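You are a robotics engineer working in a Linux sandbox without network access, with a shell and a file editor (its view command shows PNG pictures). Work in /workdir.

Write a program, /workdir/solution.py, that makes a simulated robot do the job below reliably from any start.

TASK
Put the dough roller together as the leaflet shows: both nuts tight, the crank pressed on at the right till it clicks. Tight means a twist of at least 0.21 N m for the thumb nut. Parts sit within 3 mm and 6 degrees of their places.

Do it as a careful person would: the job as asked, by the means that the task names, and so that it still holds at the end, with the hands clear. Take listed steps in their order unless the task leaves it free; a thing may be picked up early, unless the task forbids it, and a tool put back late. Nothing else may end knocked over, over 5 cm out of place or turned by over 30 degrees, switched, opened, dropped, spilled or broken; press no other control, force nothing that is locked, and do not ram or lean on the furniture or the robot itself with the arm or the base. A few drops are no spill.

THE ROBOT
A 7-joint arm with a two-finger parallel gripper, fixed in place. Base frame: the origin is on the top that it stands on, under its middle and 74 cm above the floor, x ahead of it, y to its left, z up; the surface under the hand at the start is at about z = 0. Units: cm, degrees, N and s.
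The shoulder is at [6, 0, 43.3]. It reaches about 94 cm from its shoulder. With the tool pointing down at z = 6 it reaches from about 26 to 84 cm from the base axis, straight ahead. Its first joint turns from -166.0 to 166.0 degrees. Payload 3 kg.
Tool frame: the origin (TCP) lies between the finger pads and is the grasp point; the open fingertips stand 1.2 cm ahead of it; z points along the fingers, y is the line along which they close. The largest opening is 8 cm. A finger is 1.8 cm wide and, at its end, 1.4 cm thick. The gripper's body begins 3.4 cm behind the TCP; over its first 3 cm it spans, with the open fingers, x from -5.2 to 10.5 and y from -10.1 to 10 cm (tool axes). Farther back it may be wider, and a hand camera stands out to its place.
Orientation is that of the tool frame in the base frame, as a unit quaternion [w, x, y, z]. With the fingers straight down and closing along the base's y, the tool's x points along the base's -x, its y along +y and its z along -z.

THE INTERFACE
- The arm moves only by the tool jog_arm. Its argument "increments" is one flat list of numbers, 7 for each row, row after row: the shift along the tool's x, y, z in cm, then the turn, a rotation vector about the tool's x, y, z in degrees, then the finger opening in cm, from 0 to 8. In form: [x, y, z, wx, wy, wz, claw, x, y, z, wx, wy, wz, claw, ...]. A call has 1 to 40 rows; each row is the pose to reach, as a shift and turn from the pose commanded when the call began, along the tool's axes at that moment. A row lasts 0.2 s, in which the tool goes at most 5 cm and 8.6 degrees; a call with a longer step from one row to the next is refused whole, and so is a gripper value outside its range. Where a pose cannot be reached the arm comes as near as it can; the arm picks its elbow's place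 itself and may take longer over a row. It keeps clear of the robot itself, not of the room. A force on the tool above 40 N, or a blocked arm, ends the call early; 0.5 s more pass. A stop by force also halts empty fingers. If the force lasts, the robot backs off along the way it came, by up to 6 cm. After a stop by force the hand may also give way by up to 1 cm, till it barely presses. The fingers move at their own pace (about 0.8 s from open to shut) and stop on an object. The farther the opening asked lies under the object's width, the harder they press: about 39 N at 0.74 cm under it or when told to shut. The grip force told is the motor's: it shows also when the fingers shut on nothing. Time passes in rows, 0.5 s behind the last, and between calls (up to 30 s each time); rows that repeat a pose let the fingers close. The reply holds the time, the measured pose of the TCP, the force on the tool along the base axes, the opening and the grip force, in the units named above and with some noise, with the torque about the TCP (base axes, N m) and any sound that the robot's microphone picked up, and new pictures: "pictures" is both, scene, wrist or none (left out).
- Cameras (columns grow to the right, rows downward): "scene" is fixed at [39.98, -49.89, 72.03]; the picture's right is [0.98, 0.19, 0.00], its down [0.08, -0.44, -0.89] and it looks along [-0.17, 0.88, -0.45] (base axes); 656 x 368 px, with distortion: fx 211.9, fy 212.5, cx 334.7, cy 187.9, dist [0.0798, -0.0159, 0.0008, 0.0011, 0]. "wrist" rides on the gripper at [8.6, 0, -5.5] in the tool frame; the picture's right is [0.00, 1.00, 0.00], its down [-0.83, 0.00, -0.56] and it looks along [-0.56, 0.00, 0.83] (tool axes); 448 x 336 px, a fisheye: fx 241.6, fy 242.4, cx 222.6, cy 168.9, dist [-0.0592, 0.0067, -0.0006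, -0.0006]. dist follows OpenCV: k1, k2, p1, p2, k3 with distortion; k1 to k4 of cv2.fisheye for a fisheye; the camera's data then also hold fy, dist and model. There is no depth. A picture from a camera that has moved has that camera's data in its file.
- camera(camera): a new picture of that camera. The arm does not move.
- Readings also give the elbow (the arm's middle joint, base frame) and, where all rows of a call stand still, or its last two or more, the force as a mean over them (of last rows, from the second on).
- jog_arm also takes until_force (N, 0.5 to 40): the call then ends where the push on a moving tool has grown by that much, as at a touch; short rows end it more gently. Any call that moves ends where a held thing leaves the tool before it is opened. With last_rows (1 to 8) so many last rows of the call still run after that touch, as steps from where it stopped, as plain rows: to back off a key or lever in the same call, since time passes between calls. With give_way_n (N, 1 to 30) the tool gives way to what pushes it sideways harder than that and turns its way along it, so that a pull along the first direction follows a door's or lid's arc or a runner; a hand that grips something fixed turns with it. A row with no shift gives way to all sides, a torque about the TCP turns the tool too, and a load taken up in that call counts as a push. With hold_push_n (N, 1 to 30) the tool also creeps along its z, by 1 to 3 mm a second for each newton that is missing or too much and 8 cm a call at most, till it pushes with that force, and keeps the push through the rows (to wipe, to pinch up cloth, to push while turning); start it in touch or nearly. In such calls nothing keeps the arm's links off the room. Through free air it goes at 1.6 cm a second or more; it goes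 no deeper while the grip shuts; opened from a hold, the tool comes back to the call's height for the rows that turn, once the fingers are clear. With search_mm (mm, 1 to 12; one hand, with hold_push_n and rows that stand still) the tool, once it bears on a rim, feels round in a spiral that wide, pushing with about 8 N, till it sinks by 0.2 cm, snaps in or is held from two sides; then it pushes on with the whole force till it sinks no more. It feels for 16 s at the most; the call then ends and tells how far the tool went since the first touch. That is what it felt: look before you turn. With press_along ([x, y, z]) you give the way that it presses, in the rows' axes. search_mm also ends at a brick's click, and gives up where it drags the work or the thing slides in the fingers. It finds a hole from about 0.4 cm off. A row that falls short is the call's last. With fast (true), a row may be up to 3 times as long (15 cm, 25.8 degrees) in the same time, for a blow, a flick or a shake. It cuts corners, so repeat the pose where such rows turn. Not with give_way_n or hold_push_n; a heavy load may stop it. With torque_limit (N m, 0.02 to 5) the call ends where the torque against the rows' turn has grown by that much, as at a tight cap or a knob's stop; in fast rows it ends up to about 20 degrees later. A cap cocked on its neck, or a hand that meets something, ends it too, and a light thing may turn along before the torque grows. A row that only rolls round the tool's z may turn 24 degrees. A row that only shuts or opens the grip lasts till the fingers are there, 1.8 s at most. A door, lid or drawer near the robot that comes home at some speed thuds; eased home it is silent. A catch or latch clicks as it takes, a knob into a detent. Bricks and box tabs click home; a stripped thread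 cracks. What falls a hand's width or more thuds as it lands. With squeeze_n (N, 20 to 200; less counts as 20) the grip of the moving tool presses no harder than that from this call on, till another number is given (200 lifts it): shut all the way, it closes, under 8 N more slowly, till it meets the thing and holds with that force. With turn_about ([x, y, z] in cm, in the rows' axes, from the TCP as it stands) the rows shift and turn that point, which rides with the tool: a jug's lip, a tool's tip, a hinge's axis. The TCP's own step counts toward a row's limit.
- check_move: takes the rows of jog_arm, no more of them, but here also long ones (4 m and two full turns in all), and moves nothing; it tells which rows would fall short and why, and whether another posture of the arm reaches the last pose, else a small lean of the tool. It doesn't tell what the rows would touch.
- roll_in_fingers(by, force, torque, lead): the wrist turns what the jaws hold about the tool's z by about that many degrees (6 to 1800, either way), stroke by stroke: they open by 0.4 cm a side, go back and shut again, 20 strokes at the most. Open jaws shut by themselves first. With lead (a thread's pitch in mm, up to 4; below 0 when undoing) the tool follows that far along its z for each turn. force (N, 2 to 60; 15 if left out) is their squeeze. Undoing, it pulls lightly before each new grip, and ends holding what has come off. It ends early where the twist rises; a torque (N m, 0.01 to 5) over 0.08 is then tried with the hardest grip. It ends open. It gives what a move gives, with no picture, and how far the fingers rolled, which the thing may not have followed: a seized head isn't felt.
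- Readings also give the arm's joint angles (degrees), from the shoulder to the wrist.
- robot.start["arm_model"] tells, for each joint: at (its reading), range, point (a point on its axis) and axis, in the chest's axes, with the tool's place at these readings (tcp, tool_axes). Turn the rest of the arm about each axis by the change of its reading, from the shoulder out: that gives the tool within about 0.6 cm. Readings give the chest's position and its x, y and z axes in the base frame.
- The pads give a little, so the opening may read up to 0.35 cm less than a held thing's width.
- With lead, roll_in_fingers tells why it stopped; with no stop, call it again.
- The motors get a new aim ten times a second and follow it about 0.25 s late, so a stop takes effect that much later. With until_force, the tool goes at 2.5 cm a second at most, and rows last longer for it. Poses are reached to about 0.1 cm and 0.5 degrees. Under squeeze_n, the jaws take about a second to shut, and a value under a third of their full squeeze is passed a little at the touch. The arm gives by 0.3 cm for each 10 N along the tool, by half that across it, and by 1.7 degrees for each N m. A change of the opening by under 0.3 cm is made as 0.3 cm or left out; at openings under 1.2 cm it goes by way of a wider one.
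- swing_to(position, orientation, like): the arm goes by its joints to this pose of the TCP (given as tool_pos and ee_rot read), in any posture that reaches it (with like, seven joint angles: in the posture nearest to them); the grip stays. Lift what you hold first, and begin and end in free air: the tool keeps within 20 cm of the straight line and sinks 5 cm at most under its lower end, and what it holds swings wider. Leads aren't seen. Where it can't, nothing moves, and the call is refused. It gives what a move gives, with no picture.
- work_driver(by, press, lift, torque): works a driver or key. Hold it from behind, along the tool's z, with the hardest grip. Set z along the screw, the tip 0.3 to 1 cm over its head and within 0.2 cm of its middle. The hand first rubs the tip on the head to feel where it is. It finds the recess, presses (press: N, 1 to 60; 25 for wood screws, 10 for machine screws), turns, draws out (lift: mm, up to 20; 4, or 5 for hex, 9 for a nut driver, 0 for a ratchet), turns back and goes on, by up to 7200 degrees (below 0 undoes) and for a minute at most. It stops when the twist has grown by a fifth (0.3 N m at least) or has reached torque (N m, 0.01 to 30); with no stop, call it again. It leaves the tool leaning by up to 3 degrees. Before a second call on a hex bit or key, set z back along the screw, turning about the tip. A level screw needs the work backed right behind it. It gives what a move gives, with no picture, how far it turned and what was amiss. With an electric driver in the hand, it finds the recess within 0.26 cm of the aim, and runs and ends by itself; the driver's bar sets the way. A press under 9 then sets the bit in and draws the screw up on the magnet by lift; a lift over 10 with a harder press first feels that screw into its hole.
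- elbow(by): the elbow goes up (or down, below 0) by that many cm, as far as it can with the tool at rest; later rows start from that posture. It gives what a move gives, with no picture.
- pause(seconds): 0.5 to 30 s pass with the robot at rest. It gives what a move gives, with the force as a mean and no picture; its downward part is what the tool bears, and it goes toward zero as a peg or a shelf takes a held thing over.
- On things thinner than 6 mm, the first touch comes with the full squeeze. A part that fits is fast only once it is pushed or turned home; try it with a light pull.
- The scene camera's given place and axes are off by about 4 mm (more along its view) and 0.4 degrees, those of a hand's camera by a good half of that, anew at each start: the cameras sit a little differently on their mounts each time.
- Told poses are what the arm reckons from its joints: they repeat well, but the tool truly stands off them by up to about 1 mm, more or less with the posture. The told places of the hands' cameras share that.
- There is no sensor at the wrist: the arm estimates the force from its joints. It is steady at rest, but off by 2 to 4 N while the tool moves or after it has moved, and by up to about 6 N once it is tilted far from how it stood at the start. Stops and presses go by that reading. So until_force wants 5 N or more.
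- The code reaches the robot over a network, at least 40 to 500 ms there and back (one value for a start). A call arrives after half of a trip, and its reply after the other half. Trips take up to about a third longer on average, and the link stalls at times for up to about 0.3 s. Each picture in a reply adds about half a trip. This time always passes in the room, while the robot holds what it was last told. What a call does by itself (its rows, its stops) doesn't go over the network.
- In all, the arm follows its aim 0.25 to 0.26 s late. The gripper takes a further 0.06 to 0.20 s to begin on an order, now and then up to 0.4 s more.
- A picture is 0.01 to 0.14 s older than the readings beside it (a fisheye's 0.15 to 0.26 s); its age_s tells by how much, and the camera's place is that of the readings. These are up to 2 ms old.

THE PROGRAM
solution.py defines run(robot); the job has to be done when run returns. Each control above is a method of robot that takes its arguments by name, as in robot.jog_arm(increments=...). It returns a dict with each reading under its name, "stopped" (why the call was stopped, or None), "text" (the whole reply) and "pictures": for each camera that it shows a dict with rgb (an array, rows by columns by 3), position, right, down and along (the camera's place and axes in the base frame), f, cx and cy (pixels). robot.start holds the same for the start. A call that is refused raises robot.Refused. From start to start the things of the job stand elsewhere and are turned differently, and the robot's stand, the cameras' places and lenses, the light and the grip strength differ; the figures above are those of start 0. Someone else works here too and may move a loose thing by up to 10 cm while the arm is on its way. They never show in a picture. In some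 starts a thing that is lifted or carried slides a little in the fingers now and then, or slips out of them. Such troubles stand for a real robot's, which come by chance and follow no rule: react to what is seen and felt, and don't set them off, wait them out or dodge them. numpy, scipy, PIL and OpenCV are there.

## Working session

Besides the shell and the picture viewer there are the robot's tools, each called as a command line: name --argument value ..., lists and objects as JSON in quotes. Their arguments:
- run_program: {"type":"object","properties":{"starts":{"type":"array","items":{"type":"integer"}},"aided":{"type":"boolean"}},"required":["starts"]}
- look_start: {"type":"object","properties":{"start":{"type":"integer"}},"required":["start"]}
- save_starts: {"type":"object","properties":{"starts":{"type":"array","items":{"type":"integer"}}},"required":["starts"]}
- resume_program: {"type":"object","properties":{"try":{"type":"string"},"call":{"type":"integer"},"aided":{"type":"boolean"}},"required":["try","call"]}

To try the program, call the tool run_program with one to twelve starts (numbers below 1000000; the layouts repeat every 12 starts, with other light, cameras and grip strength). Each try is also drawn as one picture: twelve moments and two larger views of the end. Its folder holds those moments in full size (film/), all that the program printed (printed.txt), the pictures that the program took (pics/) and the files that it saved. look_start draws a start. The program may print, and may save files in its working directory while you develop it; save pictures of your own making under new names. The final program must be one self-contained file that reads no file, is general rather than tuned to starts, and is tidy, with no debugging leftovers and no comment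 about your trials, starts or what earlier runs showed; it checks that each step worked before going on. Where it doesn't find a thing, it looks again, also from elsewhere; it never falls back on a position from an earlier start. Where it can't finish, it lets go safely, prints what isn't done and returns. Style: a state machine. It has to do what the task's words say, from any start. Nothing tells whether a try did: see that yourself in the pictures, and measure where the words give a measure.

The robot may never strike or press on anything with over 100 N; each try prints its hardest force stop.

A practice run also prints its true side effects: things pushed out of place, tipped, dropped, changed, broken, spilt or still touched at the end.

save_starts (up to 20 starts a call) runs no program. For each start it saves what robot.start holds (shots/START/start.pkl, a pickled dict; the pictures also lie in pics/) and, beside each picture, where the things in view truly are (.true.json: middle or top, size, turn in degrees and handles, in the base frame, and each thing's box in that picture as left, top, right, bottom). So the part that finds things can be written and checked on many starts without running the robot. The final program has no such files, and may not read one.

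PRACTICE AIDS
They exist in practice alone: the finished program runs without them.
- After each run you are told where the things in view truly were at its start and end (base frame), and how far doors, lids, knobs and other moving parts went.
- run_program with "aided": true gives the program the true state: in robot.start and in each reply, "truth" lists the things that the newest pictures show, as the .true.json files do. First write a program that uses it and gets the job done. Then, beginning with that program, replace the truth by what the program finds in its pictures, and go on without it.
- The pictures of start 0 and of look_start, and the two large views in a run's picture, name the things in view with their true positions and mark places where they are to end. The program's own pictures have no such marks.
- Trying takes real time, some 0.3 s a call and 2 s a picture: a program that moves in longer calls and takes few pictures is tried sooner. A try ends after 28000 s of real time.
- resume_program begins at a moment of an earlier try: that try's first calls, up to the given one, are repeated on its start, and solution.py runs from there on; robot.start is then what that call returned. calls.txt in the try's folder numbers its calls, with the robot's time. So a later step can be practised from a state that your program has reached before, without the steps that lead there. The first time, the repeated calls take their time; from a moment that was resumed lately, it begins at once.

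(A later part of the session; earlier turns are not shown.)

```bash
cd /workdir && sed -n 1,300p src/60_job.py
```

```text
# ---------------------------------------------------------------- the job

# How far a fit may stray from what is expected (cm and degrees), and the steps that are searched beyond that.
LYING = [0.3, 0.3, 0.0, 0.0, 0.0, 4.0], {0: (0.6, 0.1), 1: (0.6, 0.1), 5: (4, 2)}
STANDING = [0.1, 0.1, 0.1, 0.06, 0.06, 0.2], {0: (0.7, 0.14), 1: (0.7, 0.14), 5: (3, 1)}
SEATED = [0.1, 0.1, 0.2, 1.0, 1.0, 1.0], {2: (1.2, 0.2)}

# Outlooks over the table: bearing from the base, distance from the robot, height and tilt of the tool.
SURVEY = (-16, 44, 32, 30), (-12, 64, 30, 12), (10, 64, 30, 12), (14, 44, 32, 30)
FARTHER = (32, 46, 38, 25), (0, 36, 32, 15), (-34, 46, 36, 25), (-26, 66, 32, 25), (0, 70, 32, 35)
# Outlooks round a point: shifts away from the robot and to its left, height, tilt and roll of the tool.
ROUND = (0, 0, 6, 20, 0), (6, -6, 0, 0, 70), (4, -3, 0, 0, -80), (8, -2, 0, -15, 170), (3, 0, -2, 43, 0)

MOST_TROUBLES = 8


def outlook(bearing, distance, height, tilt):
    return turn(Z, bearing) @ shift(distance, 0, height) @ turn(Y, tilt) @ DOWN


def outlooks_round(point, height):
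    return [shift(point[0], point[1], height) @ turn(Z, heading(point)) @ shift(x, y, z) @ turn(Y, tilt)
            @ turn(Z, roll) @ DOWN for x, y, z, tilt, roll in ROUND]


class Job:
    """A state machine: each state is a method that returns the next one, or raises Trouble."""

    def __init__(self, robot):
        self.arm = Arm(robot)
        self.kinematics = self.arm.kinematics
        self.things, self.steps = [Thing(STAND, np.eye(4))], leaflet_steps()
        self.bearing = heading(self.arm.pose[:3, 3])
        self.hue = self.base = self.table = None
        self.step = self.thing = self.grip = self.take = self.leave = self.place = self.lands = None
        self.held = self.in_hand = self.way_out = self.lost_at = None
        self.troubles = self.jams = 0

    def run(self):
        state = self.find_base
        while state:
            state = self.advance(state)

    def advance(self, state):
        try:
            return state()
        except Trouble as trouble:
            print(f"Trouble in '{state.__name__}': {trouble}")
            self.troubles += 1
            return self.give_up if self.troubles > MOST_TROUBLES else self.recover

    # ---- what is known

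    def others(self, *left_out):
        return [t for t in self.things if t not in left_out and t is not self.held]

    def bodies(self, *left_out):
        bodies = [t.body for t in self.others(*left_out)]
        if self.held and self.held not in left_out:
            bodies.append((self.held.kind.shape, self.arm.pose @ self.in_hand))
        return bodies

    def missing(self):
        counts = {kind: count - sum(t.kind is kind for t in self.things) for kind, count in KIT.items()}
        return {kind: count for kind, count in counts.items() if count > 0}

    def built(self):
        return [t for t in self.things if t.seated or t is self.base]

    def forget(self, thing, point):
        self.things.remove(thing)
        self.lost_at = point

    def seat(self):
        """The pose in which the part is to end, with the base where it was last seen."""
        return self.base.pose @ self.place

    def planner(self, thing):
        return Planner(self.kinematics, self.things, thing, self.step, self.base.pose)

    def plan(self):
        """The best way to bring a part for the step to its place, or first to a spot of the table."""
        planners, best = [self.planner(t) for t in self.things if t.kind is self.step.kind and not t.seated], None
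        for planner in planners:
            best = planner.direct(planner.thing.pose, best.cost if best else np.inf) or best
        for planner in planners:
            if best is None or (best.grip.cost > 2.5 and best.lands is None):
                staged = planner.staged(self.table.spots(self.others(planner.thing)))
                best = staged if staged and (best is None or staged.cost < best.cost + 1) else best
        for planner in planners:
            best = best or planner.dragged(self.table)
        return best

    # ---- moving and looking

    def must(self, stopped):
        if stopped:
            raise Trouble(stopped)

    def travel(self, joints, claw=None):
        """Brings the hand and its load to a posture, round everything that is known. False if there is no way."""
        arm = self.arm
        load = self.held and (self.held.kind.shape, self.in_hand)
        hand = hand_shape(round(max(claw or 0, arm.width), 1), True)
        nearby = apart(arm.pose, self.kinematics.forward(joints)[0])[0] < 5
        way = route(self.kinematics, Room(self.others()), arm.joints, joints, hand, load,
                    36 if self.base is None else 0 if nearby else 16 if load is None else 10)
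        if way is None:
            return False
        up, across, down = way
        self.way_out = None
        self.must(arm.through(up, pace=1.5) or arm.swing(across))
        self.way_out = arm.aim
        if claw is not None and abs(claw - arm.width) > 0.3:
            arm.grip(claw)
        self.must(arm.through(down, pace=0.5, until_force=10))
        return True

    def go_to(self, stop, claw=None):
        if not self.travel(stop.joints, claw):
            raise Trouble("there is no free way")
        self.way_out = self.arm.aim

    def look(self):
        view = self.arm.look()
        return view if self.hue is None else tint(view, self.hue)

    def tour(self, poses):
        """Views from those of the poses that the hand gets to."""
        views = []
        for pose in poses:
            joints = self.kinematics.solve(pose)
            if joints is not None and self.travel(joints, None if self.held else OPEN):
                views.append(self.look())
                if self.held:
                    views[-1].hand.append((self.held.kind.shape, views[-1].tool @ self.in_hand))
        return views

    def overlook(self, outlooks):
        views = self.tour([outlook(self.bearing + aside, *rest) for aside, *rest in outlooks])
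        if not views:
            raise Trouble("there is no free way to look over the table")
        return views

    def locate(self, thing, views):
        """Fits a lying thing near its last known pose; tells whether it is there."""
        others = self.bodies(thing, self.held)
        fit = settle([thing.body], views, others, shift(*thing.middle), *LYING)
        match = outline_match(thing.kind.shape, fit.move @ thing.pose, views, others)
        log("locate", thing.kind.name, fit, match)
        if match < 0.25 or fit.support + match < 0.7:
            return False
        thing.pose = fit.move @ thing.pose
        return True

    def locate_base(self, views):
        """The same for the base with all that is built on it."""
        x, y = self.base.pose[:2, 3]
        self.move_base(shift(x, y) @ turn(Z, heading(self.base.pose[:, 0])) @ inverse(self.base.pose))
        firm = [t for t in self.built() if t.kind in (BASE, BLOCK, TOP, BAR)]
        fit = settle([t.body for t in firm], views, self.bodies(*firm), self.base.pose @ shift(z=8), *STANDING)
        log("base", "", fit)
        if fit.support < 0.4:
            return False
        self.move_base(fit.move)
        return True

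    def move_base(self, move):
        for thing in self.built():
            thing.pose = move @ thing.pose

    def locate_held(self, view):
        """Finds how the part lies in the fingers."""
        if not self.holding():
            raise Trouble(f"the {self.held.kind.name} has left the fingers")
        fit, pose = in_fingers(self.held.kind.shape, view.tool @ self.in_hand, view, self.bodies(self.held))
        log("held", self.held.kind.name, fit, fit.merit)
        note("moved", as_step(inverse(view.tool) @ pose @ inverse(self.in_hand)))
        self.in_hand = inverse(view.tool) @ pose

    def holding(self):
        return self.arm.width > max(0.5 * self.grip.width, self.grip.width - 0.7)

    def let_go(self, claw):
        self.held.pose = self.arm.pose @ self.in_hand
        self.held = None
        self.arm.aim = self.arm.pose
        self.arm.grip(claw)

    def take_stock(self, views):
        """Forgets the things that the views miss in their places, and looks in them for what is missing."""
        centre = apply(turn(Z, self.bearing), (54, 0, 0))
        if not self.locate_base(views):
            whole = machine(self.built(), self.base.pose)
            for found in find(whole, whole.rests, 1, views, self.others(*self.built()), centre, 35):
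                pose = min((found.pose @ twin for twin in whole.twins), key=lambda T: apart(T, self.base.pose)[1])
                self.move_base(pose @ inverse(self.base.pose))
        for thing in self.others(*self.built()):
            if thing.kind not in KIT or self.locate(thing, views):
                continue
            if thing.kind.pinches:
                self.forget(thing, thing.middle)
                continue
            for found in find(thing.kind, thing.kind.rests, 1, views, self.others(thing), centre, 48):
                thing.pose = found.pose
        for kind, count in self.missing().items():
            found = find(kind, kind.rests, count, views, self.others(), centre, 48)
            self.things += [thing for thing in found if kind is LEAFLET or self.table.depth(thing.middle) > -2]

    # ---- states: getting to know the table

    def find_base(self):
        views = []
        for aside in (0, -28, 28, -56, 56, -84, 84):
            views += self.overlook([(aside, 46, 38, 28)])
            hue = table_hue(views)
            for base in find(BASE, BASE.rests, 1, [tint(v, hue) for v in views], self.things, np.zeros(3), 85):
                self.bearing = heading(base.middle)
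                return self.survey
        raise Trouble("the base is not found")

    def survey(self):
        views = self.overlook(SURVEY)
        self.hue = table_hue(views)
        views = [tint(view, self.hue) for view in views]
        for kind, count in self.missing().items():
            self.things += find(kind, kind.rests[:1], count, views, self.things, apply(turn(Z, self.bearing), 54 * X), 48)
        self.base = next((t for t in self.things if t.kind is BASE), None)
        if self.base is None:
            self.things = self.things[:1]
            raise Trouble("the base is not found")
        self.table = Table(views, self.things, self.base.middle)
        close = self.tour(outlooks_round(self.base.middle, 22))
        marks = [t for t in self.things if t.kind in (BASE, BLOCK, TOP)]
        self.arm.mount, poses = calibrate(close, [t.body for t in marks], self.arm.mount)
        note("mount", as_step(self.arm.mount))
        for thing, pose in zip(marks, poses):
            thing.pose = pose
        for view in views:
            view.remount(self.arm.mount)
        self.base.pose = right_way_round(BASE, self.base.pose, close, self.bodies(self.base))
        self.take_stock(views + close[:1])
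        return self.search if set(self.missing()) - {REST} else self.choose

    def search(self):
        """Looks over the table anew, and from more and more places while something is missing."""
        views = self.overlook(SURVEY)
        self.take_stock(views)
        for poses in (outlooks_round(self.base.middle if self.lost_at is None else self.lost_at, 18),
                      [outlook(self.bearing + aside, *rest) for aside, *rest in FARTHER]):
            if set(self.missing()) - {REST}:
                views += self.tour(poses)
                self.take_stock(views)
        return self.carry if self.held else self.choose

    # ---- states: bringing a part

    def choose(self):
        """Takes up the first open step of the leaflet and plans it."""
        self.step = next((s for s in self.steps if not s.done), None)
        if self.step is None:
            return self.park
        if self.step.part:
            self.thing = self.step.part
            return self.screw
        plan = self.plan()
        if plan is None:
            raise Trouble(f"no {self.step.kind.name} is {'found' if self.step.kind in self.missing() else 'in reach'}")
        log_plan(self.step, plan)
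        self.thing, self.grip, self.take, self.leave = plan.thing, plan.grip, plan.take, plan.leave
        self.lands, self.place = plan.lands, inverse(self.base.pose) @ plan.leave.pose if plan.lands is None else None
        return self.approach

    def approach(self):
        self.go_to(self.take, self.take.claw)
        if not self.locate(self.thing, [self.look()]):
            raise Trouble(f"the {self.thing.kind.name} is not where it was")
        if apart(self.thing.pose, self.take.pose)[0] > 0.8:
            return self.choose
        return self.grasp if self.leave else self.drag

    def drag(self):
        """Presses on the part and draws it over the table."""
        arm, stroke = self.arm, (self.lands - self.take.pose)[:3, 3]
        tool = self.thing.pose @ self.grip.pose
        arm.through([raised(tool, 1.0), raised(tool, -0.5)], pace=0.3, until_force=6)
        if abs(arm.pose[2, 3] - tool[2, 3]) > 0.4:
            raise Trouble(f"the fingers did not meet the {self.thing.kind.name} as they should")
        self.way_out = shift(*stroke) @ self.way_out
        self.must(arm.bear([arm.aim] * 5 + line(arm.aim, shift(*stroke) @ arm.aim, 0.4), 8))
        self.must(arm.go(self.way_out, pace=1.0))
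        arm.grip(OPEN)
        self.thing.pose = self.lands
        self.troubles += 0.5
        if not self.locate(self.thing, [self.look()]):
            raise Trouble(f"the {self.thing.kind.name} did not come along as it should")
        return self.choose
```

```bash
cd /workdir && sed -n 300,560p src/60_job.py; cat dev/aid.py dev/drop.py lg.sh res.sh tmp/sub.py dev/snap.py
```

```text
    def pinch(self, out):
        """Comes down on the part from the shift out and shuts the fingers on it."""
        arm, tool = self.arm, self.thing.pose @ self.grip.pose
        self.must(arm.through([shift(*out * 0.8) @ tool, tool], pace=0.4, until_force=8))
        arm.grip(0.0)
        note("width", arm.width, self.grip.width, arm.reading["finger_force"])
        if not -0.45 < arm.width - self.grip.width < 0.25:
            raise Trouble(f"the fingers did not shut on the {self.thing.kind.name} as they should")
        self.held, self.in_hand = self.thing, inverse(self.grip.pose)

    def grasp(self):
        arm, thing = self.arm, self.thing
        at_risk = self.table.depth(thing.middle) < 10 or np.hypot(*thing.middle[:2]) > 75
        inward = 5 * at_risk * unit((self.base.middle - thing.middle) * (1, 1, 0))
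        corners = self.planner(thing).lift(self.grip, self.take.out, inward)
        thing.failed_grips.append(self.grip.pose)
        self.pinch(self.take.out)
        self.way_out = corners[-1]
        self.must(arm.through(corners, pace=0.5, until_force=14))
        self.locate_held(self.look())
        thing.failed_grips.pop()
        return self.carry

    def carry(self):
        """Takes the part before its place, or over a spot of the table if it is held unfit for that."""
        planner, grip = self.planner(self.held), Grip(inverse(self.in_hand), self.grip.width, 0)
        slid = np.any(np.greater(apart(grip.pose, self.grip.pose), (0.4, 5)))
        if self.place is not None and self.jams >= 2:
            self.held.failed_grips.append(self.grip.pose)
            self.place = self.leave = None
        elif self.place is not None and (self.troubles or slid):
            self.leave = planner.in_place(grip)
            self.place = self.leave and inverse(self.base.pose) @ self.leave.pose
        elif self.leave and slid:
            self.leave = planner.on_table(self.leave.pose, grip)
        if self.leave is None:
            self.leave = planner.anywhere(grip, self.table.spots(self.others()))
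            if self.leave is None:
                raise Trouble(f"there is no place for the {self.held.kind.name}")
            self.lands = self.held.kind.grounded(self.leave.pose)
        self.grip = grip
        self.go_to(self.leave)
        return self.lay_down if self.place is None else self.align

    def lay_down(self):
        arm, leave = self.arm, self.leave
        self.locate_held(self.look())
        tool = leave.pose @ inverse(self.in_hand)
        arm.through([shift(*leave.out * 0.8) @ tool, tool, raised(tool, -0.2)], pace=0.3, until_force=6)
        self.let_go(leave.claw)
        self.thing.pose, self.jams = self.lands, 0
        self.must(arm.go(self.way_out, pace=1.0))
        if not self.locate(self.thing, [self.look()]):
            raise Trouble(f"the {self.thing.kind.name} does not lie as it was laid")
        return self.choose

    # ---- states: building it in

    def align(self):
        """Lines the part up with its place, both seen in one view."""
        for _ in range(3):
            view = self.look()
            self.locate_held(view)
            if not self.locate_base([view]):
                raise Trouble("the base is not where it was")
            if np.any(np.greater(apart(inverse(self.in_hand), self.grip.pose), (0.5, 6))):
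                return self.carry
            before = shift(*self.leave.out) @ self.seat() @ inverse(self.in_hand)
            close = np.all(np.less(apart(before, self.arm.pose), (0.45, 2.5)))
            self.must(self.arm.go(before, pace=0.3, until_force=10))
            self.way_out = before
            if close:
                break
        return self.press if self.step.kind is CRANK else self.insert

    def left(self):
        """How far the held part still is from its place, along its way."""
        return (self.arm.pose @ self.in_hand - self.seat())[:3, 3] @ unit(self.leave.out)

    def insert(self):
        """Lowers the part into its place, and feels for the way where it catches."""
        arm, short = self.arm, self.leave.short
        for _ in range(4):
            stopped = arm.go(raised(arm.aim, (short or -0.3) - self.left()), pace=0.25, until_force=7)
            note("insert", bool(stopped), (arm.pose @ self.in_hand - self.seat())[:3, 3], arm.force)
            if self.step.kind is BAR and self.holding() and self.left() < 1.2:
                arm.wiggle(10)
                note("wiggled", (arm.pose @ self.in_hand - self.seat())[:3, 3], arm.force, arm.reading["stopped"])
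            if not self.holding():
                self.held = None
                return self.withdraw
            if self.left() > short + self.step.slack:
                self.locate_held(self.look())
            if self.left() < short + self.step.slack:
                self.let_go(self.leave.claw)
                return self.withdraw
            arm.feel(-Z, 10, 4)
            note("felt", (arm.pose @ self.in_hand - self.seat())[:3, 3], arm.force, arm.reading["stopped"])
        self.jams += 1
        raise Trouble(f"the {self.step.name} does not go in")

    def press(self):
        """Pushes the crank on till it clicks, with less force than would shift the machine."""
        arm, way = self.arm, unit(self.leave.out)
        arm.sounds.clear()
        for force in (7, 7, 11, 15):
            arm.go(raised(arm.aim, -0.1 - 0.04 * force - self.left(), way), pace=0.12, until_force=force)
            note("press", (arm.pose @ self.in_hand - self.seat())[:3, 3], arm.force)
            if not self.holding():
                break
            if any(word in sound for sound in arm.sounds for word in ("snap", "click")) and self.left() < 0.5:
                self.let_go(self.leave.claw)
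                return self.withdraw
            if self.left() > 1.0:
                arm.feel(-way, 8, 3)
        self.jams += 1
        raise Trouble("the crank does not click on")

    def withdraw(self):
        arm = self.arm
        arm.grip(self.leave.claw)
        along = unit(self.leave.out)
        self.must(arm.go(raised(arm.aim, (self.way_out - arm.aim)[:3, 3] @ along, along), pace=1.0))
        return self.verify

    def verify(self):
        """Sees that the part sits in its place, from further outlooks if the first leaves a doubt."""
        thing, views, (freedom, spans) = self.thing, [self.look()], SEATED
        poses = [raised(self.seat(), height) for height in {0, self.leave.short}]
        if thing.kind is CRANK:  # it swings round by its weight
            poses, freedom, spans = [self.seat() @ twin for twin in CRANK.twins], [0.1] * 3 + [5, 1, 1], {3: (8, 2)}
        thing.pose = self.seat()
        for more in ([], outlooks_round(thing.middle, 22)[:3]):
            views += self.tour(more)
            fits = [(settle([(thing.kind.shape, T)], views, self.bodies(thing), T, freedom, spans), T) for T in poses]
            fit, pose = max(fits, key=lambda entry: entry[0].merit)
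            off = as_step(inverse(self.seat() if thing.kind is not CRANK else pose) @ fit.move @ pose)
            height = off[2] * self.seat()[2, 2]
            log("verify", thing.kind.name, fit, fit.merit)
            if fit.merit > 0.3 and np.abs(off[:2]).max() < 0.35 and np.abs(off[4:]).max() < 5:
                if -0.35 - THREAD_LENGTH * (thing.kind is NUT) < height < self.step.slack:
                    thing.pose, thing.seated, self.step.part = pose, True, thing
                    return self.screw if thing.kind is NUT else self.finish_step
                if height > 0 and more and self.troubles < MOST_TROUBLES:
                    thing.pose = fit.move @ pose
                    return self.reseat
        self.forget(thing, thing.middle)
        raise Trouble(f"the {self.step.name} is not in its place")

    def reseat(self):
        """Takes hold again of a part that sticks over its place."""
        planner, height = self.planner(self.thing), (self.thing.pose - self.seat())[2, 3]
        stops = [(grip, planner.into(self.seat(), grip)) for grip in planner.grips(self.seat())[:40]]
        stops = [(grip, stop) for grip, stop in stops if stop and stop.short < height]
        self.troubles += 1
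        if not stops:
            raise Trouble(f"the {self.step.name} sticks where the fingers do not get to it")
        self.grip, self.leave = min(stops, key=lambda entry: entry[0].cost + entry[1].cost)
        self.go_to(self.leave, self.leave.claw + 0.3)
        self.pinch(self.leave.out - height * Z)
        return self.insert

    def screw(self):
        """Rolls the nut down its post till the twist rises."""
        arm, nut = self.arm, self.thing
        bottom = self.base.pose @ self.step.place @ shift(z=-THREAD_LENGTH)
        over = shift(*bottom[:3, 3]) @ shift(z=THREAD_LENGTH + 4.0) @ turn(Z, heading(bottom[:, 3])) @ DOWN
        joints = self.kinematics.solve(over)
        if joints is None or not self.travel(joints, 4.5):
            raise Trouble("there is no free way")
        self.way_out, stopped = over, None
        for _ in range(8):
            view = self.look()
            self.locate_base([view])
            bottom = self.base.pose @ self.step.place @ shift(z=-THREAD_LENGTH)
            fit = settle([nut.body], [view], self.bodies(nut), nut.pose, [0.1, 0.1, 0.4, 0.3, 0.3, 0.1], {2: (0.8, 0.1)})
            log("nut", "", fit)
            if fit.support < 0.4:
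                self.troubles += 1
                self.step.part, nut.seated = None, False
                return self.verify if self.troubles < MOST_TROUBLES else self.give_up
            nut.pose = fit.move @ nut.pose
            height = nut.pose[2, 3] - bottom[2, 3]
            note("nut height", round(height, 2), stopped, arm.reading["time"])
            if stopped and height < 0.3:
                return self.tighten
            tool = shift(*apply(nut.pose, (0, 0, 1.5)) - over[:3, 3]) @ over
            self.must(arm.go(tool, claw=4.5, pace=0.4, until_force=8))
            if stopped:
                arm.roll(-180, 0.3)
            stopped = arm.roll(int(np.clip(3600 * height / THREAD_PITCH_MM + 540, 540, 1800)), 0.3)
            note("rolled", arm.reading.get("fingers rolled"), arm.pose[:3, 3] - tool[:3, 3])
        raise Trouble("the nut does not run down")

    def tighten(self):
        """Turns on in small steps till the twist, which one reading tells only roughly, is well over tight."""
        arm = self.arm
        arm.go(arm.aim @ turn(Z, -12), claw=4.5)
        idle = np.mean([arm.twist(3) for _ in range(4)])
        arm.grip(0.0)
        twists = [arm.twist(3) - idle for _ in range(3)]
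        while np.mean(twists[-3:]) < 1.7 * TIGHT and len(twists) < 20:
            twists.append(arm.twist(3) - idle)
        note("twists", round(idle, 2), np.array(twists))
        arm.grip(4.5)
        self.must(arm.go(raised(arm.aim, 4.0), pace=1.0))
        if np.convolve(twists, np.ones(3) / 3, "valid").max() < 1.3 * TIGHT:
            raise Trouble("the nut does not get tight")
        return self.finish_step

    def finish_step(self):
        self.step.done, self.troubles, self.jams, self.lost_at = True, 0, 0, None
        return self.choose

    # ---- states: trouble and the end

    def recover(self):
        """Backs out the way that the hand came, and looks again."""
        arm = self.arm
        if self.held and not self.holding():
            self.forget(self.held, arm.pose[:3, 3])
            self.held = None
        if not self.held and arm.claw < arm.width + 0.3 < OPEN:
            arm.grip(max(arm.width, self.grip.width if self.grip else 0) + 1.0)
        arm.go(raised(arm.aim, 3.0) if self.way_out is None else self.way_out, pace=0.5, until_force=15)
        if self.held and self.holding():
            self.locate_held(self.look())
        return self.find_base if self.base is None else self.search

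    def give_up(self):
        try:
            if self.held and self.holding():
                self.place = self.leave = None
                self.carry()()
        except Trouble as trouble:
            print(f"Trouble in laying down: {trouble}")
        try:
            if self.held:
                self.arm.go(raised(self.arm.aim, 1.3 - self.arm.aim[2, 3]), pace=0.4, until_force=6)
                self.let_go(self.arm.width + 1.0)
            self.rise()
        except Trouble as trouble:
            print(f"Trouble in letting go: {trouble}")
        print("Not done:", ", ".join(s.name for s in self.steps if not s.done) or "nothing")

    def rise(self):
        self.arm.go(raised(self.arm.aim, max(28 - self.arm.aim[2, 3], 0)), pace=0.5, until_force=10)

    def park(self):
        if not self.tour([outlook(self.bearing, 50, 30, 20)]):
            self.rise()
        print("The dough roller is put together: both nuts are tight and the crank has clicked on.")


def run(robot):
    Job(robot).run()


# ---- dev only
import pickle
np.set_printoptions(precision=2, suppress=True, linewidth=200)
import builtins
LOG = open('log.txt', 'a', buffering=1)
def print(*a):
    builtins.print(*a, file=LOG)
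    if not str(a[0]).startswith(' ') and len(a) < 4: builtins.print(*a)
def note(*a): print('   ', *a)
def log(what, name, fit, match=None): print('   ', what, name, 'sup %.2f seen %.0f' % (fit.support, fit.seen), fit.step, '' if match is None else 'match %.2f' % match)
def log_plan(st, p):
    t = p.thing
    print(st.name, 'fin' if p.lands is None else 'STG askew %.0f>%.0f to %s'%(t.kind.askew(t.pose),t.kind.askew(p.lands),p.lands[:2,3].round()) if p.leave else 'DRAG %s'%(p.lands-t.pose)[:2,3], 'r%.0f' % np.hypot(*t.middle[:2]), 'w', p.grip.width, p.grip.pose[:3, 3], 'lean %.0f cam%+d' % (lean(t.pose @ p.grip.pose), np.sign((t.pose @ p.grip.pose)[2, 0].round(2))), 'short', p.leave and p.leave.short, 'cost %.1f %.1f %.1f' % (p.grip.cost, p.take.cost, p.leave.cost if p.leave else 0))
_look = Arm.look
def look(self):
    v = _look(self); self.count = getattr(self, 'count', 0) + 1
    job = JOB[0]
    pickle.dump(dict(pic=self.reading['pictures']['wrist'], tool=v.tool, opening=self.width, mount=self.mount, hue=job.hue, things=[(t.kind.name, self.pose @ job.in_hand if t is job.held else t.pose, t.seated, t is job.held) for t in job.things], truth=self.reading.get('truth')), open('v%03d.pkl' % self.count, 'wb'))
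    print('    look', self.count, 't=%.0f' % self.reading['time'])
    return v
Arm.look = look
JOB = []
CALLS = open('moves.txt', 'a', buffering=1)
_call = Arm.call
def call(self, control, aim=None, **a):
    r = _call(self, control, aim, **a); g = self.reading; self.n = getattr(self, 'n', 0) + 1
    builtins.print(self.n, 't=%.1f' % g['time'], control, {k: v for k, v in a.items() if k not in ('increments', 'position', 'orientation', 'like')}, np.array(g['tool_pos']), 'F', np.array(g['force']), 'T', np.array(g['torque']), 'w', g['grip_width'], g['finger_force'], g.get('heard') or '', g['stopped'] or '', file=CALLS)
    return r
Arm.call = call
KINDS = {k.name: k for k in (BASE, BLOCK, PLAIN, DRIVE, SHELF, TOP, BAR, NUT, CRANK, REST, LEAFLET, STAND)}
class P(pickle.Pickler):
    def persistent_id(self, o):
        if isinstance(o, Kind): return o.name
        if o is ROBOT[0]: return 'robot'
        if isinstance(o, type) and o.__name__ in globals() and globals()[o.__name__] is o and o.__module__.startswith('<'): return 'class ' + o.__name__
class U(pickle.Unpickler):
    def persistent_load(self, n): return ROBOT[0] if n == 'robot' else globals()[n[6:]] if n.startswith('class ') else KINDS[n]
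ROBOT = []
RESUME = SNAP = None
def PATCH(job): pass
def run(robot):
    import glob, os
    ROBOT.append(robot)
    if robot.start['time'] > 0:
        start = os.getcwd().split('_')[-1]
        f = sorted(glob.glob('/workdir/runs/%s/s_*_%s*.pkl' % SNAP))[0]
        print('resuming', f)
        job = U(open(f, 'rb')).load(); job.arm.reading = robot.start; PATCH(job); state = getattr(job, RESUME or f.split('_', 3)[-1][:-4].split('-')[1])
    else:
        job = Job(robot); state = job.find_base
    JOB.append(job)
    n = 0
    while state:
        n += 1
        P(open('s_%.1f_%03d-%s.pkl' % (job.arm.reading['time'], n, state.__name__), 'wb')).dump(job)
        state = job.advance(state) if hasattr(job, 'advance') else state()

# practice only: lets parts fall to test the recovery
_carry = Job.carry
RNG = []
def carry(self):
    import os
    if not RNG: RNG.append(np.random.default_rng(int(os.getcwd().split('start')[-1])))
    rng, t = RNG[0], self.held
    if not getattr(t, 'tested', False):
        t.tested = True
        if rng.random() < DROP.get(t.kind.name, 0.6):
            arm = self.arm
            goal = raised(arm.aim, rng.uniform(1, 3)) @ turn(Y, rng.uniform(-30, 30))
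            if self.kinematics.track(goal, arm.joints) is not None and Room(self.others()).gap(hand_shape(8., True), [goal], 1) >= 1: arm.go(goal)
            arm.grip(min(arm.width + 2, 8)); arm.go(raised(arm.aim, 2)); arm.grip(0.0)
            print('DROPPED', t.kind.name, arm.pose[:3, 3], 'x', 'x')
            raise Trouble('test drop')
    return _carry(self)
carry.__name__ = 'carry'
Job.carry = carry
DROP = {'plain roller': 0.3, 'drive roller': 0.3}
# lg.sh RUN: short log
grep -v "^    look\|^    moved\|^    width" /workdir/runs/$1/log.txt | awk '/^    locate/{ if (++n>1) next} !/^    locate/{n=0} {print}' | sed 's/stopped in row [0-9]*: //; s/  */ /g' | cut -c1-${2:-125}
# res.sh RUN SNAP NSTEPS [extra files]: build for a resume, print the call number
cd /workdir; echo "SNAP=('$1','$2'); NSTEPS=$3" > tmp/r.py; r=$1; n=$2; shift; shift; shift
sh build.sh dev/aid.py tmp/r.py dev/stop.py "$@"
f=$(ls runs/$r/s_*_$n-*.pkl); t=$(basename $f | cut -d_ -f2); echo $f; grep -m2 -E "(^| |=)$t" runs/$r/calls.txt | cut -c1-100
def sub(f,a,b,n=1):
    f={'g':'src/10_geometry.py','m':'src/20_models.py','f':'src/30_fit.py','d':'src/35_find.py','a':'src/40_arm.py','p':'src/50_plan.py','j':'src/60_job.py'}.get(f,f)
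    s=open(f).read(); assert s.count(a)>=1,(f,a); assert n==0 or s.count(a)==1,('many',f,a); open(f,'w').write(s.replace(a,b))
import glob,sys,time,json,os
src=''.join(open(f).read() for f in sorted(glob.glob('src/[1-6]*.py')))
exec(compile(src,'<sol>','exec'))
exec(open('dev/draw.py').read())
np.set_printoptions(precision=2,suppress=True,linewidth=170)
def note(*a): print('   ', *a)
def log(what, name, fit, match=None): print('   ', what, name, 'sup %.2f seen %.0f' % (fit.support, fit.seen), fit.step, '' if match is None else 'match %.2f' % match)
def log_plan(st, p):
    t = p.thing
    print(st.name, 'fin' if p.lands is None else 'STG askew %.0f>%.0f to %s'%(t.kind.askew(t.pose),t.kind.askew(p.lands),p.lands[:2,3].round()) if p.leave else 'DRAG %s'%(p.lands-t.pose)[:2,3], 'r%.0f' % np.hypot(*t.middle[:2]), 'w', p.grip.width, p.grip.pose[:3, 3], 'lean %.0f cam%+d' % (lean(t.pose @ p.grip.pose), np.sign((t.pose @ p.grip.pose)[2, 0].round(2))), 'short', p.leave and p.leave.short,'out',p.take.out, 'cost %.1f %.1f %.1f' % (p.grip.cost, p.take.cost, p.leave.cost if p.leave else 0))
class U(pickle.Unpickler):
    def persistent_load(self, n): return None if n == 'robot' else globals()[n[6:]] if n.startswith('class ') else KINDS[n]
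def snap(run,n):
    job=U(open(glob.glob(f'runs/{run}/s_*_{n:03d}-*.pkl')[0],'rb')).load()
    if not hasattr(job.arm,'offset'): job.arm.offset=np.zeros(3)
    return job
```

```bash
cd /workdir && ls runs | tail -12; for r in 037_start24 037_start27; do echo == $r; sh lg.sh $r 150 | grep -v "^ locate\|^ base\|^ held\|^ verify\|^ insert" | head -70; done
```

```text
032_start20
032_start21
032_start22
032_start23
033_start12
034_start20
035_start16
036_start19
037_start24
037_start25
037_start27
037_start28
== 037_start24
 telltale base [0.84 0.23]
 found base 2.37 [47.68 15.17 7.07] yaw -3 [-0. 0. 1.]
 telltale base [0.7 0.07]
 found base 2.15 [47.68 15.12 7.07] yaw -3 [-0. -0. 1.]
 found leaflet 1.77 [43.36 43.74 12.86] yaw 4 [0. 0.81 0.59]
 found bearing block 2.49 [19.43 0.08 1.85] yaw 22 [-0. 0. 1.]
 found bearing block 2.43 [67.59 9.89 1.85] yaw 162 [-0. -0. 1.]
 found bearing block 2.43 [26.82 6.09 1.85] yaw 10 [-0. 0. 1.]
 found bearing block 2.42 [60.59 7.98 1.85] yaw 12 [ 0. -0. 1.]
 found thumb nut 2.75 [82.87 12.09 0.8 ] yaw -17 [-0. 0. 1.]
 found thumb nut 2.73 [76.23 12.89 0.8 ] yaw -17 [-0. -0. 1.]
 found top block 2.46 [68.77 17.45 0.8 ] yaw -22 [ 0. -0. 1.]
 found top block 2.03 [62.07 16.91 0.8 ] yaw -11 [ 0. -0. 1.]
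 found dough shelf 2.36 [55.66 -2.3 3.04] yaw -13 [-0. -0. 1.]
 found dough shelf 1.99 [39.71 -5.87 3.04] yaw 1 [-0. -0. 1.]
 found plain roller 2.25 [21.77 17.48 2.33] yaw -18 [ 0. -0. 1.]
 telltale drive roller [0.54 0.09]
 found drive roller 1.88 [25.25 24.96 2.33] yaw -18 [-0. -0. 1.]
 found tie bar 2.57 [72.17 25.98 0.4 ] yaw -162 [0. 0. 1.]
 found crank 1.98 [72.67 -4.34 1.09] yaw 25 [0. 0. 1.]
 found roller rest 1.43 [23.11 21.32 0.8 ] yaw -18 [-0. -0. 1.]
 mount [-0.19 0.26 -0.19 -0.2 0.18 0.11]
 telltale base [0.84 0.13]
right lower bearing block fin r69 w 1.8 [ 0. -1.9 2.7] lean 43 cam+1 short 0.0 cost 1.2 0.4 0.3
DROPPED bearing block [68.49 11.72 13.54] x x
Trouble in 'carry': test drop
 found bearing block 2.53 [68.24 8.69 1.85] yaw 0 [ 0. -0. 1.]
right lower bearing block fin r69 w 1.8 [ 0. -1.9 2.7] lean 43 cam+1 short 0.0 cost 1.2 0.3 0.3
 heard thud
DROPPED bearing block [68.15 6.78 13.84] x x
Trouble in 'carry': test drop
 found bearing block 2.32 [67.77 12.14 1.85] yaw 163 [-0. 0. 1.]
right lower bearing block fin r69 w 1.8 [ 0. -1.9 2.7] lean 43 cam+1 short 0.0 cost 1.2 0.4 0.3
left lower bearing block fin r61 w 5.8 [0.58 0. 3.32] lean 43 cam+1 short 0.0 cost 1.7 0.0 0.1
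 heard thud
DROPPED bearing block [61.53 8.09 14.82] x x
Trouble in 'carry': test drop
 found bearing block 2.15 [58.29 5.28 0.9 ] yaw 17 [-1. -0. -0.]
left lower bearing block fin r28 w 5.8 [0.58 0. 3.32] lean 43 cam+1 short 0.0 cost 1.7 0.7 0.1
plain roller STG askew 0>0 to [81. 3.] r28 w 3.5 [0. 0. 0.3] lean 22 cam+1 short 0.0 cost 0.4 0.9 0.0
plain roller fin r81 w 3.5 [0. 0. 0.3] lean 12 cam+1 short 0.0 cost 0.2 0.0 0.6
rear shelf fin r56 w 0.54 [6.11 0. 6.05] lean 0 cam+0 short 0.0 cost 0.3 0.5 0.5
front shelf fin r40 w 0.54 [6.11 0. 6.05] lean 0 cam+0 short 0.0 cost 0.3 0.5 0.0
 heard thud
 heard thud
DROPPED dough shelf [47.95 -1.18 17.66] x x
Trouble in 'carry': test drop
Trouble in 'choose': no dough shelf is found
Trouble in 'choose': no dough shelf is found
Trouble in 'choose': no dough shelf is found
 telltale machine [0.72 0.11]
 found machine 1.42 [48.06 15.1 8.39] yaw -3 [-0. 0. 1.]
Trouble in 'choose': no dough shelf is found
Trouble in 'choose': no dough shelf is found
== 037_start27
 telltale base [0.19 0.64]
 found base 2.17 [ 40.63 -33.99 7.07] yaw 158 [0. 0. 1.]
 telltale base [0.75 0.04]
 found base 1.87 [ 40.68 -34. 7.07] yaw -22 [0. 0. 1.]
 found leaflet 1.89 [ 60.61 -13.27 12.86] yaw -50 [0. 0.81 0.59]
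 found bearing block 2.41 [ 48.57 -49.41 1.85] yaw -31 [ 0. -0. 1.]
 found bearing block 2.38 [ 15.78 -27.31 1.85] yaw -17 [-0. 0. 1.]
 found bearing block 2.30 [ 49.12 -56.09 1.85] yaw -40 [0. 0. 1.]
 found bearing block 2.28 [ 23.44 -28.09 1.85] yaw 145 [ 0. -0. 1.]
 found thumb nut 2.71 [ 65.06 -51.47 0.8 ] yaw -17 [-0. -0. 1.]
 found thumb nut 2.67 [ 62.19 -60.53 0.8 ] yaw -17 [-0. 0. 1.]
 found top block 2.51 [ 56.49 -50.43 0.8 ] yaw 138 [-0. -0. 1.]
 found top block 2.38 [ 58.14 -40.08 0.8 ] yaw 115 [-0. 0. 1.]
 found dough shelf 1.97 [ 20.62 -43.05 3.04] yaw -49 [-0. -0. 1.]
 found dough shelf 1.95 [ 37.28 -57.73 3.04] yaw 146 [0. 0. 1.]
 found plain roller 2.39 [ 21.2 -12.86 2.33] yaw 127 [-0. -0. 1.]
 telltale drive roller [0.45 0.04]
 found drive roller 1.62 [28.28 -8.61 2.33] yaw -52 [-0. -0. 1.]
 found tie bar 2.42 [ 73.59 -46.17 0.4 ] yaw 136 [-0. -0. 1.]
 found crank 1.72 [ 53.89 -65.72 1.09] yaw -38 [-0. -0. 1.]
 found roller rest 1.32 [ 24.49 -10.46 0.8 ] yaw -52 [-0. 0. 1.]
 mount [-0.19 0.22 -0.22 -0.04 0.12 -0.06]
 telltale base [0.64 0.05]
right lower bearing block fin r75 w 1.8 [ 0. -1.9 2.7] lean 0 cam+0 short 2.7199999999999998 cost 0.5 0.0 2.6
left lower bearing block fin r70 w 5.8 [0.45 0. 3.42] lean 32 cam+1 short 0.0 cost 1.5 0.0 1.4
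DROPPED bearing block [ 49.18 -49.88 13.67] x x
Trouble in 'carry': test drop
 found bearing block 2.62 [ 53.6 -53.47 0.9 ] yaw -19 [-1. -0. 0.]
 found top block 2.46 [ 58.95 -51.14 0.9 ] yaw -53 [-1. -0. 0.]
left lower bearing block fin r37 w 1.8 [0. 1.9 2.7] lean 12 cam+1 short 2.7199999999999998 cost 0.7 0.0 2.6
plain roller STG askew 0>0 to [ 39. -48.] r25 w 3.5 [-0.32 0. 1.09] lean 22 cam+1 short 0.0 cost 1.4 1.9 0.4
plain roller fin r62 w 3.5 [-0.18 0. 1.13] lean 12 cam+1 short 0.0 cost 1.2 0.0 0.2
rear shelf fin r48 w 0.54 [6.11 0. 6.05] lean 0 cam+0 short 0.0 cost 0.3 0.5 0.5
 heard thud
DROPPED dough shelf [ 29.23 -45.85 16.44] x x
Trouble in 'carry': test drop
rear shelf fin r69 w 0.54 [-6.11 0. 6.05] lean 0 cam+0 short 0.0 cost 0.3 0.5 0.5
Trouble in 'choose': no dough shelf is found
Trouble in 'choose': no dough shelf is found
Trouble in 'choose': no dough shelf is found
Trouble in 'choose': no dough shelf is found
 telltale machine [0.69 0.07]
 found machine 1.56 [ 40.84 -34.14 6.77] yaw -22 [-0. -0. 1.]
 telltale machine [0.61 0.05]
 found machine 1.16 [ 40.81 -34.17 5.82] yaw -22 [-0. -0. 1.]
 telltale machine [0.59 0.09]
 found machine 1.08 [ 40.84 -34.23 3.17] yaw -22 [-0. -0. 1.]
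Trouble in 'choose': no dough shelf is found
 telltale machine [0.04 0.42]
 found machine 1.24 [ 41.02 -34.2 0.28] yaw 158 [0. 0. 1.]
 telltale machine [0.07 0.58]
 found machine 1.00 [ 40.67 -34.08 0. ] yaw 157 [ 0. -0. 1.]
 telltale machine [0.08 0.66]
 found machine 1.06 [ 40.77 -34.13 0. ] yaw 158 [0. 0. 1.]
Trouble in 'choose': no dough shelf is found
 telltale machine [0.05 0.41]
 found machine 1.21 [ 40.99 -34.27 0. ] yaw 158 [0. 0. 1.]
 telltale machine [0.08 0.58]
 found machine 0.97 [ 40.67 -34.07 0. ] yaw 157 [-0. 0. 1.]
```

```bash
cd /workdir && for r in 037_start25 037_start28; do echo == $r; sh lg.sh $r 150 | grep -v "^ locate\|^ base\|^ held\|^ verify\|^ insert\|^ telltale" | tail -n +17 | head -60; done; ls runs/037_start28 | grep -v pkl
```

```text
== 037_start25
 found crank 1.71 [ 49.22 -70.11 1.09] yaw -60 [-0. 0. 1.]
 found roller rest 1.07 [ 32.07 -15.5 0.8 ] yaw -40 [ 0. -0. 1.]
 mount [ 0.07 0.27 0.09 0.02 -0.03 -0.19]
right lower bearing block fin r72 w 1.8 [ 0. -1.9 2.7] lean 43 cam+1 short 0.0 cost 1.2 0.5 0.3
DROPPED bearing block [ 49.21 -53.33 12.71] x x
Trouble in 'carry': test drop
 found bearing block 2.61 [ 47.72 -54.89 0.9 ] yaw 40 [-1. 0. 0.]
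right lower bearing block fin r37 w 1.8 [0. 1.9 2.7] lean 0 cam+0 short 2.7199999999999998 cost 0.5 0.0 2.6
DROPPED bearing block [ 19.41 -32.99 12.68] x x
Trouble in 'carry': test drop
 found bearing block 2.36 [ 16.72 -37.68 1.85] yaw 135 [ 0. -0. -1.]
right lower bearing block fin r31 w 5.8 [0. 0. 2.7] lean 43 cam+1 short 0.0 cost 0.7 0.0 0.3
 felt [-0. -0.04 1.83] [0.6 4.3 0.7] None
left lower bearing block fin r77 w 1.8 [ 0. -1.9 2.7] lean 22 cam+1 short 2.7199999999999998 cost 0.9 0.4 2.5
 heard thud
Trouble in 'carry': the held thing left the tool; the commanded pose is now the measured one
left lower bearing block STG askew 90>90 to [ 50. -25.] r73 w 5.8 [-0.8 0. 2.7] lean 22 cam+1 short 0.0 cost 0.8 1.2 0.0
DROPPED bearing block [ 48.27 -55.56 10.7 ] x x
Trouble in 'carry': test drop
 found bearing block 2.56 [ 47.77 -54.95 0.9 ] yaw -14 [-1. 0. 0.]
left lower bearing block STG askew 180>90 to [ 52. -29.] r41 w 1.8 [0. 1.9 1.96] lean 43 cam+1 short 0.0 cost 1.6 0.4 0.0
left lower bearing block STG askew 90>0 to [ 51. -27.] r58 w 1.8 [0. 1.9 2.7] lean 32 cam-1 short 0.0 cost 1.0 0.4 0.8
left lower bearing block fin r57 w 5.8 [0.58 0. 3.32] lean 43 cam+1 short 0.0 cost 1.7 0.0 0.1
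plain roller fin r35 w 3.5 [0. 0. 0.3] lean 12 cam+1 short 0.0 cost 0.2 0.7 0.6
 felt [-0.17 0.09 0.94] [-2.5 1.6 -1.9] it sank and bears again, or is held from two sides; the commanded pose is now the measured one
 felt [0.05 0.18 0.89] [-1.3 -0.8 1.8] None
 felt [-0.01 0.16 0.9 ] [-1.8 1.2 -2.1] it sank and bears again, or is held from two sides; the commanded pose is now the measured one
 felt [0.42 0.23 0.85] [-9.6 4.6 5.5] None
Trouble in 'insert': the plain roller does not go in
 felt [0.22 0.25 0.76] [1.9 1.7 6.2] None
 felt [-0.11 -0.14 0.77] [ 1.6 2.6 11.5] None
 felt [-0.31 -0.39 0.75] [0.9 1.3 8.9] None
 felt [-0.5 -0.23 0.82] [2.2 1. 0.4] it sank and bears again, or is held from two sides; the commanded pose is now the measured one
Trouble in 'insert': the plain roller does not go in
plain roller fin r58 w 3.5 [0. 0. 0.3] lean 22 cam+1 short 0.0 cost 1.2 0.0 0.3
Trouble in 'carry': the force on the tool changed by as much as was asked; the commanded pose now lies on the row's line, as far along as the tool got
Trouble in 'search': the force on the tool changed by as much as was asked; the commanded pose now lies on the row's line, as far along as the tool go
 found bearing block 1.43 [ 46.11 -43.74 2.9 ] yaw -53 [0. 1. 0.]
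plain roller DRAG [ 1.5 -2.6] r56 w 0.0 [-0. 0. 2.94] lean 0 cam+0 short None cost 0.0 0.0 0.0
plain roller DRAG [-1.5 2.6] r59 w 0.0 [-0. 0. 2.94] lean 0 cam+0 short None cost 0.0 0.0 0.0
plain roller DRAG [ 1.5 -2.6] r56 w 0.0 [-0. 0. 2.94] lean 0 cam+0 short None cost 0.0 0.0 0.0
plain roller DRAG [-1.5 2.6] r59 w 0.0 [-0. -0. 2.94] lean 0 cam+0 short None cost 0.0 0.0 0.0
plain roller DRAG [ 1.5 -2.6] r56 w 0.0 [-0. -0. 2.94] lean 0 cam+0 short None cost 0.0 0.0 0.0
Trouble in 'drag': the force on the tool passed its limit at 40 N (the readings are from after the stop); the commanded pose is now the measured one
plain roller DRAG [-1.5 2.6] r57 w 0.0 [-0. -0. 2.94] lean 0 cam+0 short None cost 0.0 0.0 0.0
plain roller DRAG [-2.6 1.5] r55 w 0.0 [-0. -0. 2.94] lean 0 cam+0 short None cost 0.0 0.0 0.0
Trouble in 'drag': the plain roller did not come along as it should
Not done: plain roller, rear shelf, front shelf, right upper bearing block, left upper bearing block, drive roller, right top block, left top block, t
== 037_start28
 found crank 1.65 [ 48.43 -67.74 1.09] yaw -41 [0. 0. 1.]
 found roller rest 1.24 [28.86 -7.97 0.8 ] yaw 142 [ 0. -0. 1.]
 mount [ 0.02 -0.03 -0.09 -0.16 0.06 0.26]
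right lower bearing block fin r41 w 1.8 [ 0. -1.9 2.7] lean 43 cam+1 short 0.0 cost 1.2 0.3 0.3
left lower bearing block fin r37 w 1.8 [0. 1.9 2.7] lean 43 cam+1 short 0.0 cost 1.2 0.9 0.3
 split swing [ 23.5 44.9 -64. 171.9 13.6 -15.5 -102.8] [-59.32 13.64 4.16 145.11 71.92 44.55 30.94]
plain roller fin r29 w 3.5 [-0.18 0. 1.13] lean 12 cam+1 short 0.0 cost 1.2 1.7 0.2
rear shelf fin r50 w 0.54 [-6.11 0. 6.05] lean 0 cam+0 short 0.0 cost 0.3 0.5 0.5
DROPPED dough shelf [ 23.24 -38.39 16.1 ] x x
Trouble in 'carry': test drop
 found dough shelf 1.52 [ 22.61 -47.9 2.15] yaw -20 [0. 0.97 0.24]
rear shelf fin r64 w 0.54 [-6.11 0. 6.05] lean 0 cam+0 short 0.0 cost 0.3 0.5 0.5
Trouble in 'grasp': the fingers did not shut on the dough shelf as they should
rear shelf fin r64 w 0.54 [-6.11 0. 6.05] lean 0 cam+0 short 0.0 cost 0.3 0.5 0.5
Trouble in 'approach': the dough shelf is not where it was
rear shelf fin r64 w 0.54 [-6.11 0. 6.05] lean 0 cam+0 short 0.0 cost 0.3 0.5 0.5
Trouble in 'approach': the dough shelf is not where it was
rear shelf fin r64 w 0.54 [-6.11 0. 6.05] lean 0 cam+0 short 0.0 cost 0.3 0.5 0.5
Trouble in 'approach': the dough shelf is not where it was
rear shelf fin r64 w 0.54 [-6.11 0. 6.05] lean 0 cam+0 short 0.0 cost 0.3 0.5 0.5
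Trouble in 'approach': the dough shelf is not where it was
rear shelf fin r63 w 0.54 [-6.11 0. 6.05] lean 0 cam+0 short 0.0 cost 0.3 0.5 0.5
Trouble in 'approach': the dough shelf is not where it was
rear shelf fin r63 w 0.54 [-6.11 0. 6.05] lean 0 cam+0 short 0.0 cost 0.3 0.5 0.5
Trouble in 'approach': the dough shelf is not where it was
rear shelf fin r64 w 0.54 [-6.11 0. 6.05] lean 0 cam+0 short 0.0 cost 0.3 0.5 0.5
Trouble in 'approach': the dough shelf is not where it was
Not done: rear shelf, front shelf, right upper bearing block, left upper bearing block, drive roller, right top block, left top block, tie bar, right 
calls.txt
film
film.png
log.txt
moves.txt
pics
printed.txt
solution.py
```

```bash
cd /workdir; cat tmp/ms.py; cat dev/draw.py
```

```text
import glob,sys
for f in sorted(glob.glob('src/[1-5]*.py')): exec(open(f).read())
exec(open('dev/draw.py').read())
sc=float(sys.argv[1]); n=int(sys.argv[2]); ims=[]
for a in sys.argv[3:]:
    run,k=a.split(':'); v,th,d=loadv(run if '_' in run else '032_start'+run,int(k.rstrip('rh')))
    ims.append(draw(v,[] if k.endswith('r') else [t.body for t,e in zip(th,d['things']) if e[3] or not k.endswith('h')],sc))
cv2.imwrite('tmp/a.png',tile(ims,n))
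import pickle
def q2T(p,q):
    T=shift(*p); T[:3,:3]=Rotation.from_quat([q[1],q[2],q[3],q[0]]).as_matrix(); return T
def loadview(f,mount=None,opening=8.):
    p=pickle.load(open(f,'rb')); return View(p,q2T(p['tool_pos'],p['ee_rot']),opening,mount)
def planar(x,y,yaw,z=0): return shift(x,y,z)@turn(Z,yaw)
def draw(view,bodies,sc=3,focus=None,pad=12,size=None):
    im=view.rgb[...,::-1]
    im=(255*np.clip(im/np.percentile(im,99),0,1)**.75).astype(np.uint8)
    es=[Edges(view,s,T,bodies[:i]+bodies[i+1:],2) for i,(s,T) in enumerate(bodies)]
    x0=y0=0
    if focus is not None and len(es[focus].pixels):
        px=es[focus].pixels; x0,y0=np.maximum(px.min(0)-pad,0).astype(int); x1,y1=(px.max(0)+pad).astype(int); im=im[y0:y1,x0:x1]
    if size: sc=min(size[0]/im.shape[1],size[1]/im.shape[0])
    im=cv2.resize(im,None,fx=sc,fy=sc,interpolation=cv2.INTER_CUBIC)
    for e in es:
        for p,c in zip(e.pixels,e.contrast):
            cv2.circle(im,(int(((p[0]-x0+.5)*sc-.5)*16),int(((p[1]-y0+.5)*sc-.5)*16)),14,(0,255,0) if c else (255,0,255),-1,cv2.LINE_AA,4)
    return im
def tile(ims,n):
    h=max(i.shape[0] for i in ims); w=max(i.shape[1] for i in ims)
    ims=[cv2.copyMakeBorder(i,0,h-i.shape[0],0,w-i.shape[1],0) for i in ims]
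    while len(ims)%n: ims.append(np.zeros_like(ims[0]))
    return np.vstack([np.hstack(ims[i:i+n]) for i in range(0,len(ims),n)])
def survey(i):
    import glob
    d=pickle.load(open(sorted(glob.glob(f'runs/00[89]_start{i}/survey.pkl'))[0],'rb'))
    vs=[View(p,8.,np.eye(4)) for p in d['views']]
    return d,vs
def truth_bodies(things):
    out=[]
    for t in things:
        n=t['name']; x,y,z=t['centre']; a=t['yaw']
        if n=='plain roller': T=planar(x,y,a+90,2.33)
        elif n=='drive roller': T=planar(x,y,a+90,2.33)@shift(-1.0)
        elif n=='roller crank': T=planar(x,y,a-90,1.09)@shift(-2.46,-2.75)
        else: T=planar(x,y,a)
        out.append((n,T))
    return out
LEAF={0:(43.2,43.5,4),3:(60.5,-13,-49),4:(61.4,-10,-43),5:(59.8,33.9,7),7:(65,-19.5,-36),8:(61,-11,-48),9:(7.5,60.8,46),10:(61.6,-13.8,-43),11:(49.9,32.2,2),1:(66.6,-17.2,-49),2:(67.2,-24.7,-47),6:(69.8,-22.8,-34)}
KN={'roller base':BASE,'bearing block':BLOCK,'plain roller':PLAIN,'drive roller':DRIVE,'dough shelf':SHELF,'top block':TOP,'tie bar':BAR,'thumb nut':NUT,'roller crank':CRANK,'roller rest':REST,'roller leaflet':LEAFLET}
def truth_things(things,layout=None):
    out=[Thing(KN[n],T) for n,T in truth_bodies(things) if n!='roller leaflet']
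    if layout is not None: out.append(Thing(LEAFLET,planar(*LEAF[layout])@shift(0,-10.3,0)@turn(X,54)))
    return out
KINDS={k.name:k for k in (BASE,BLOCK,PLAIN,DRIVE,SHELF,TOP,BAR,NUT,CRANK,REST,LEAFLET,STAND)}
def loadv(run,n,mount=None):
    d=pickle.load(open(f'runs/{run}/v{n:03d}.pkl','rb'))
    v=View(d['pic'],d['opening'],d['mount'] if mount is None else mount)
    th=[]
    for name,T,seated,held in d['things']:
        t=Thing(KINDS[name],T); t.seated=seated; t.held=held; th.append(t)
    return v,th,d
```

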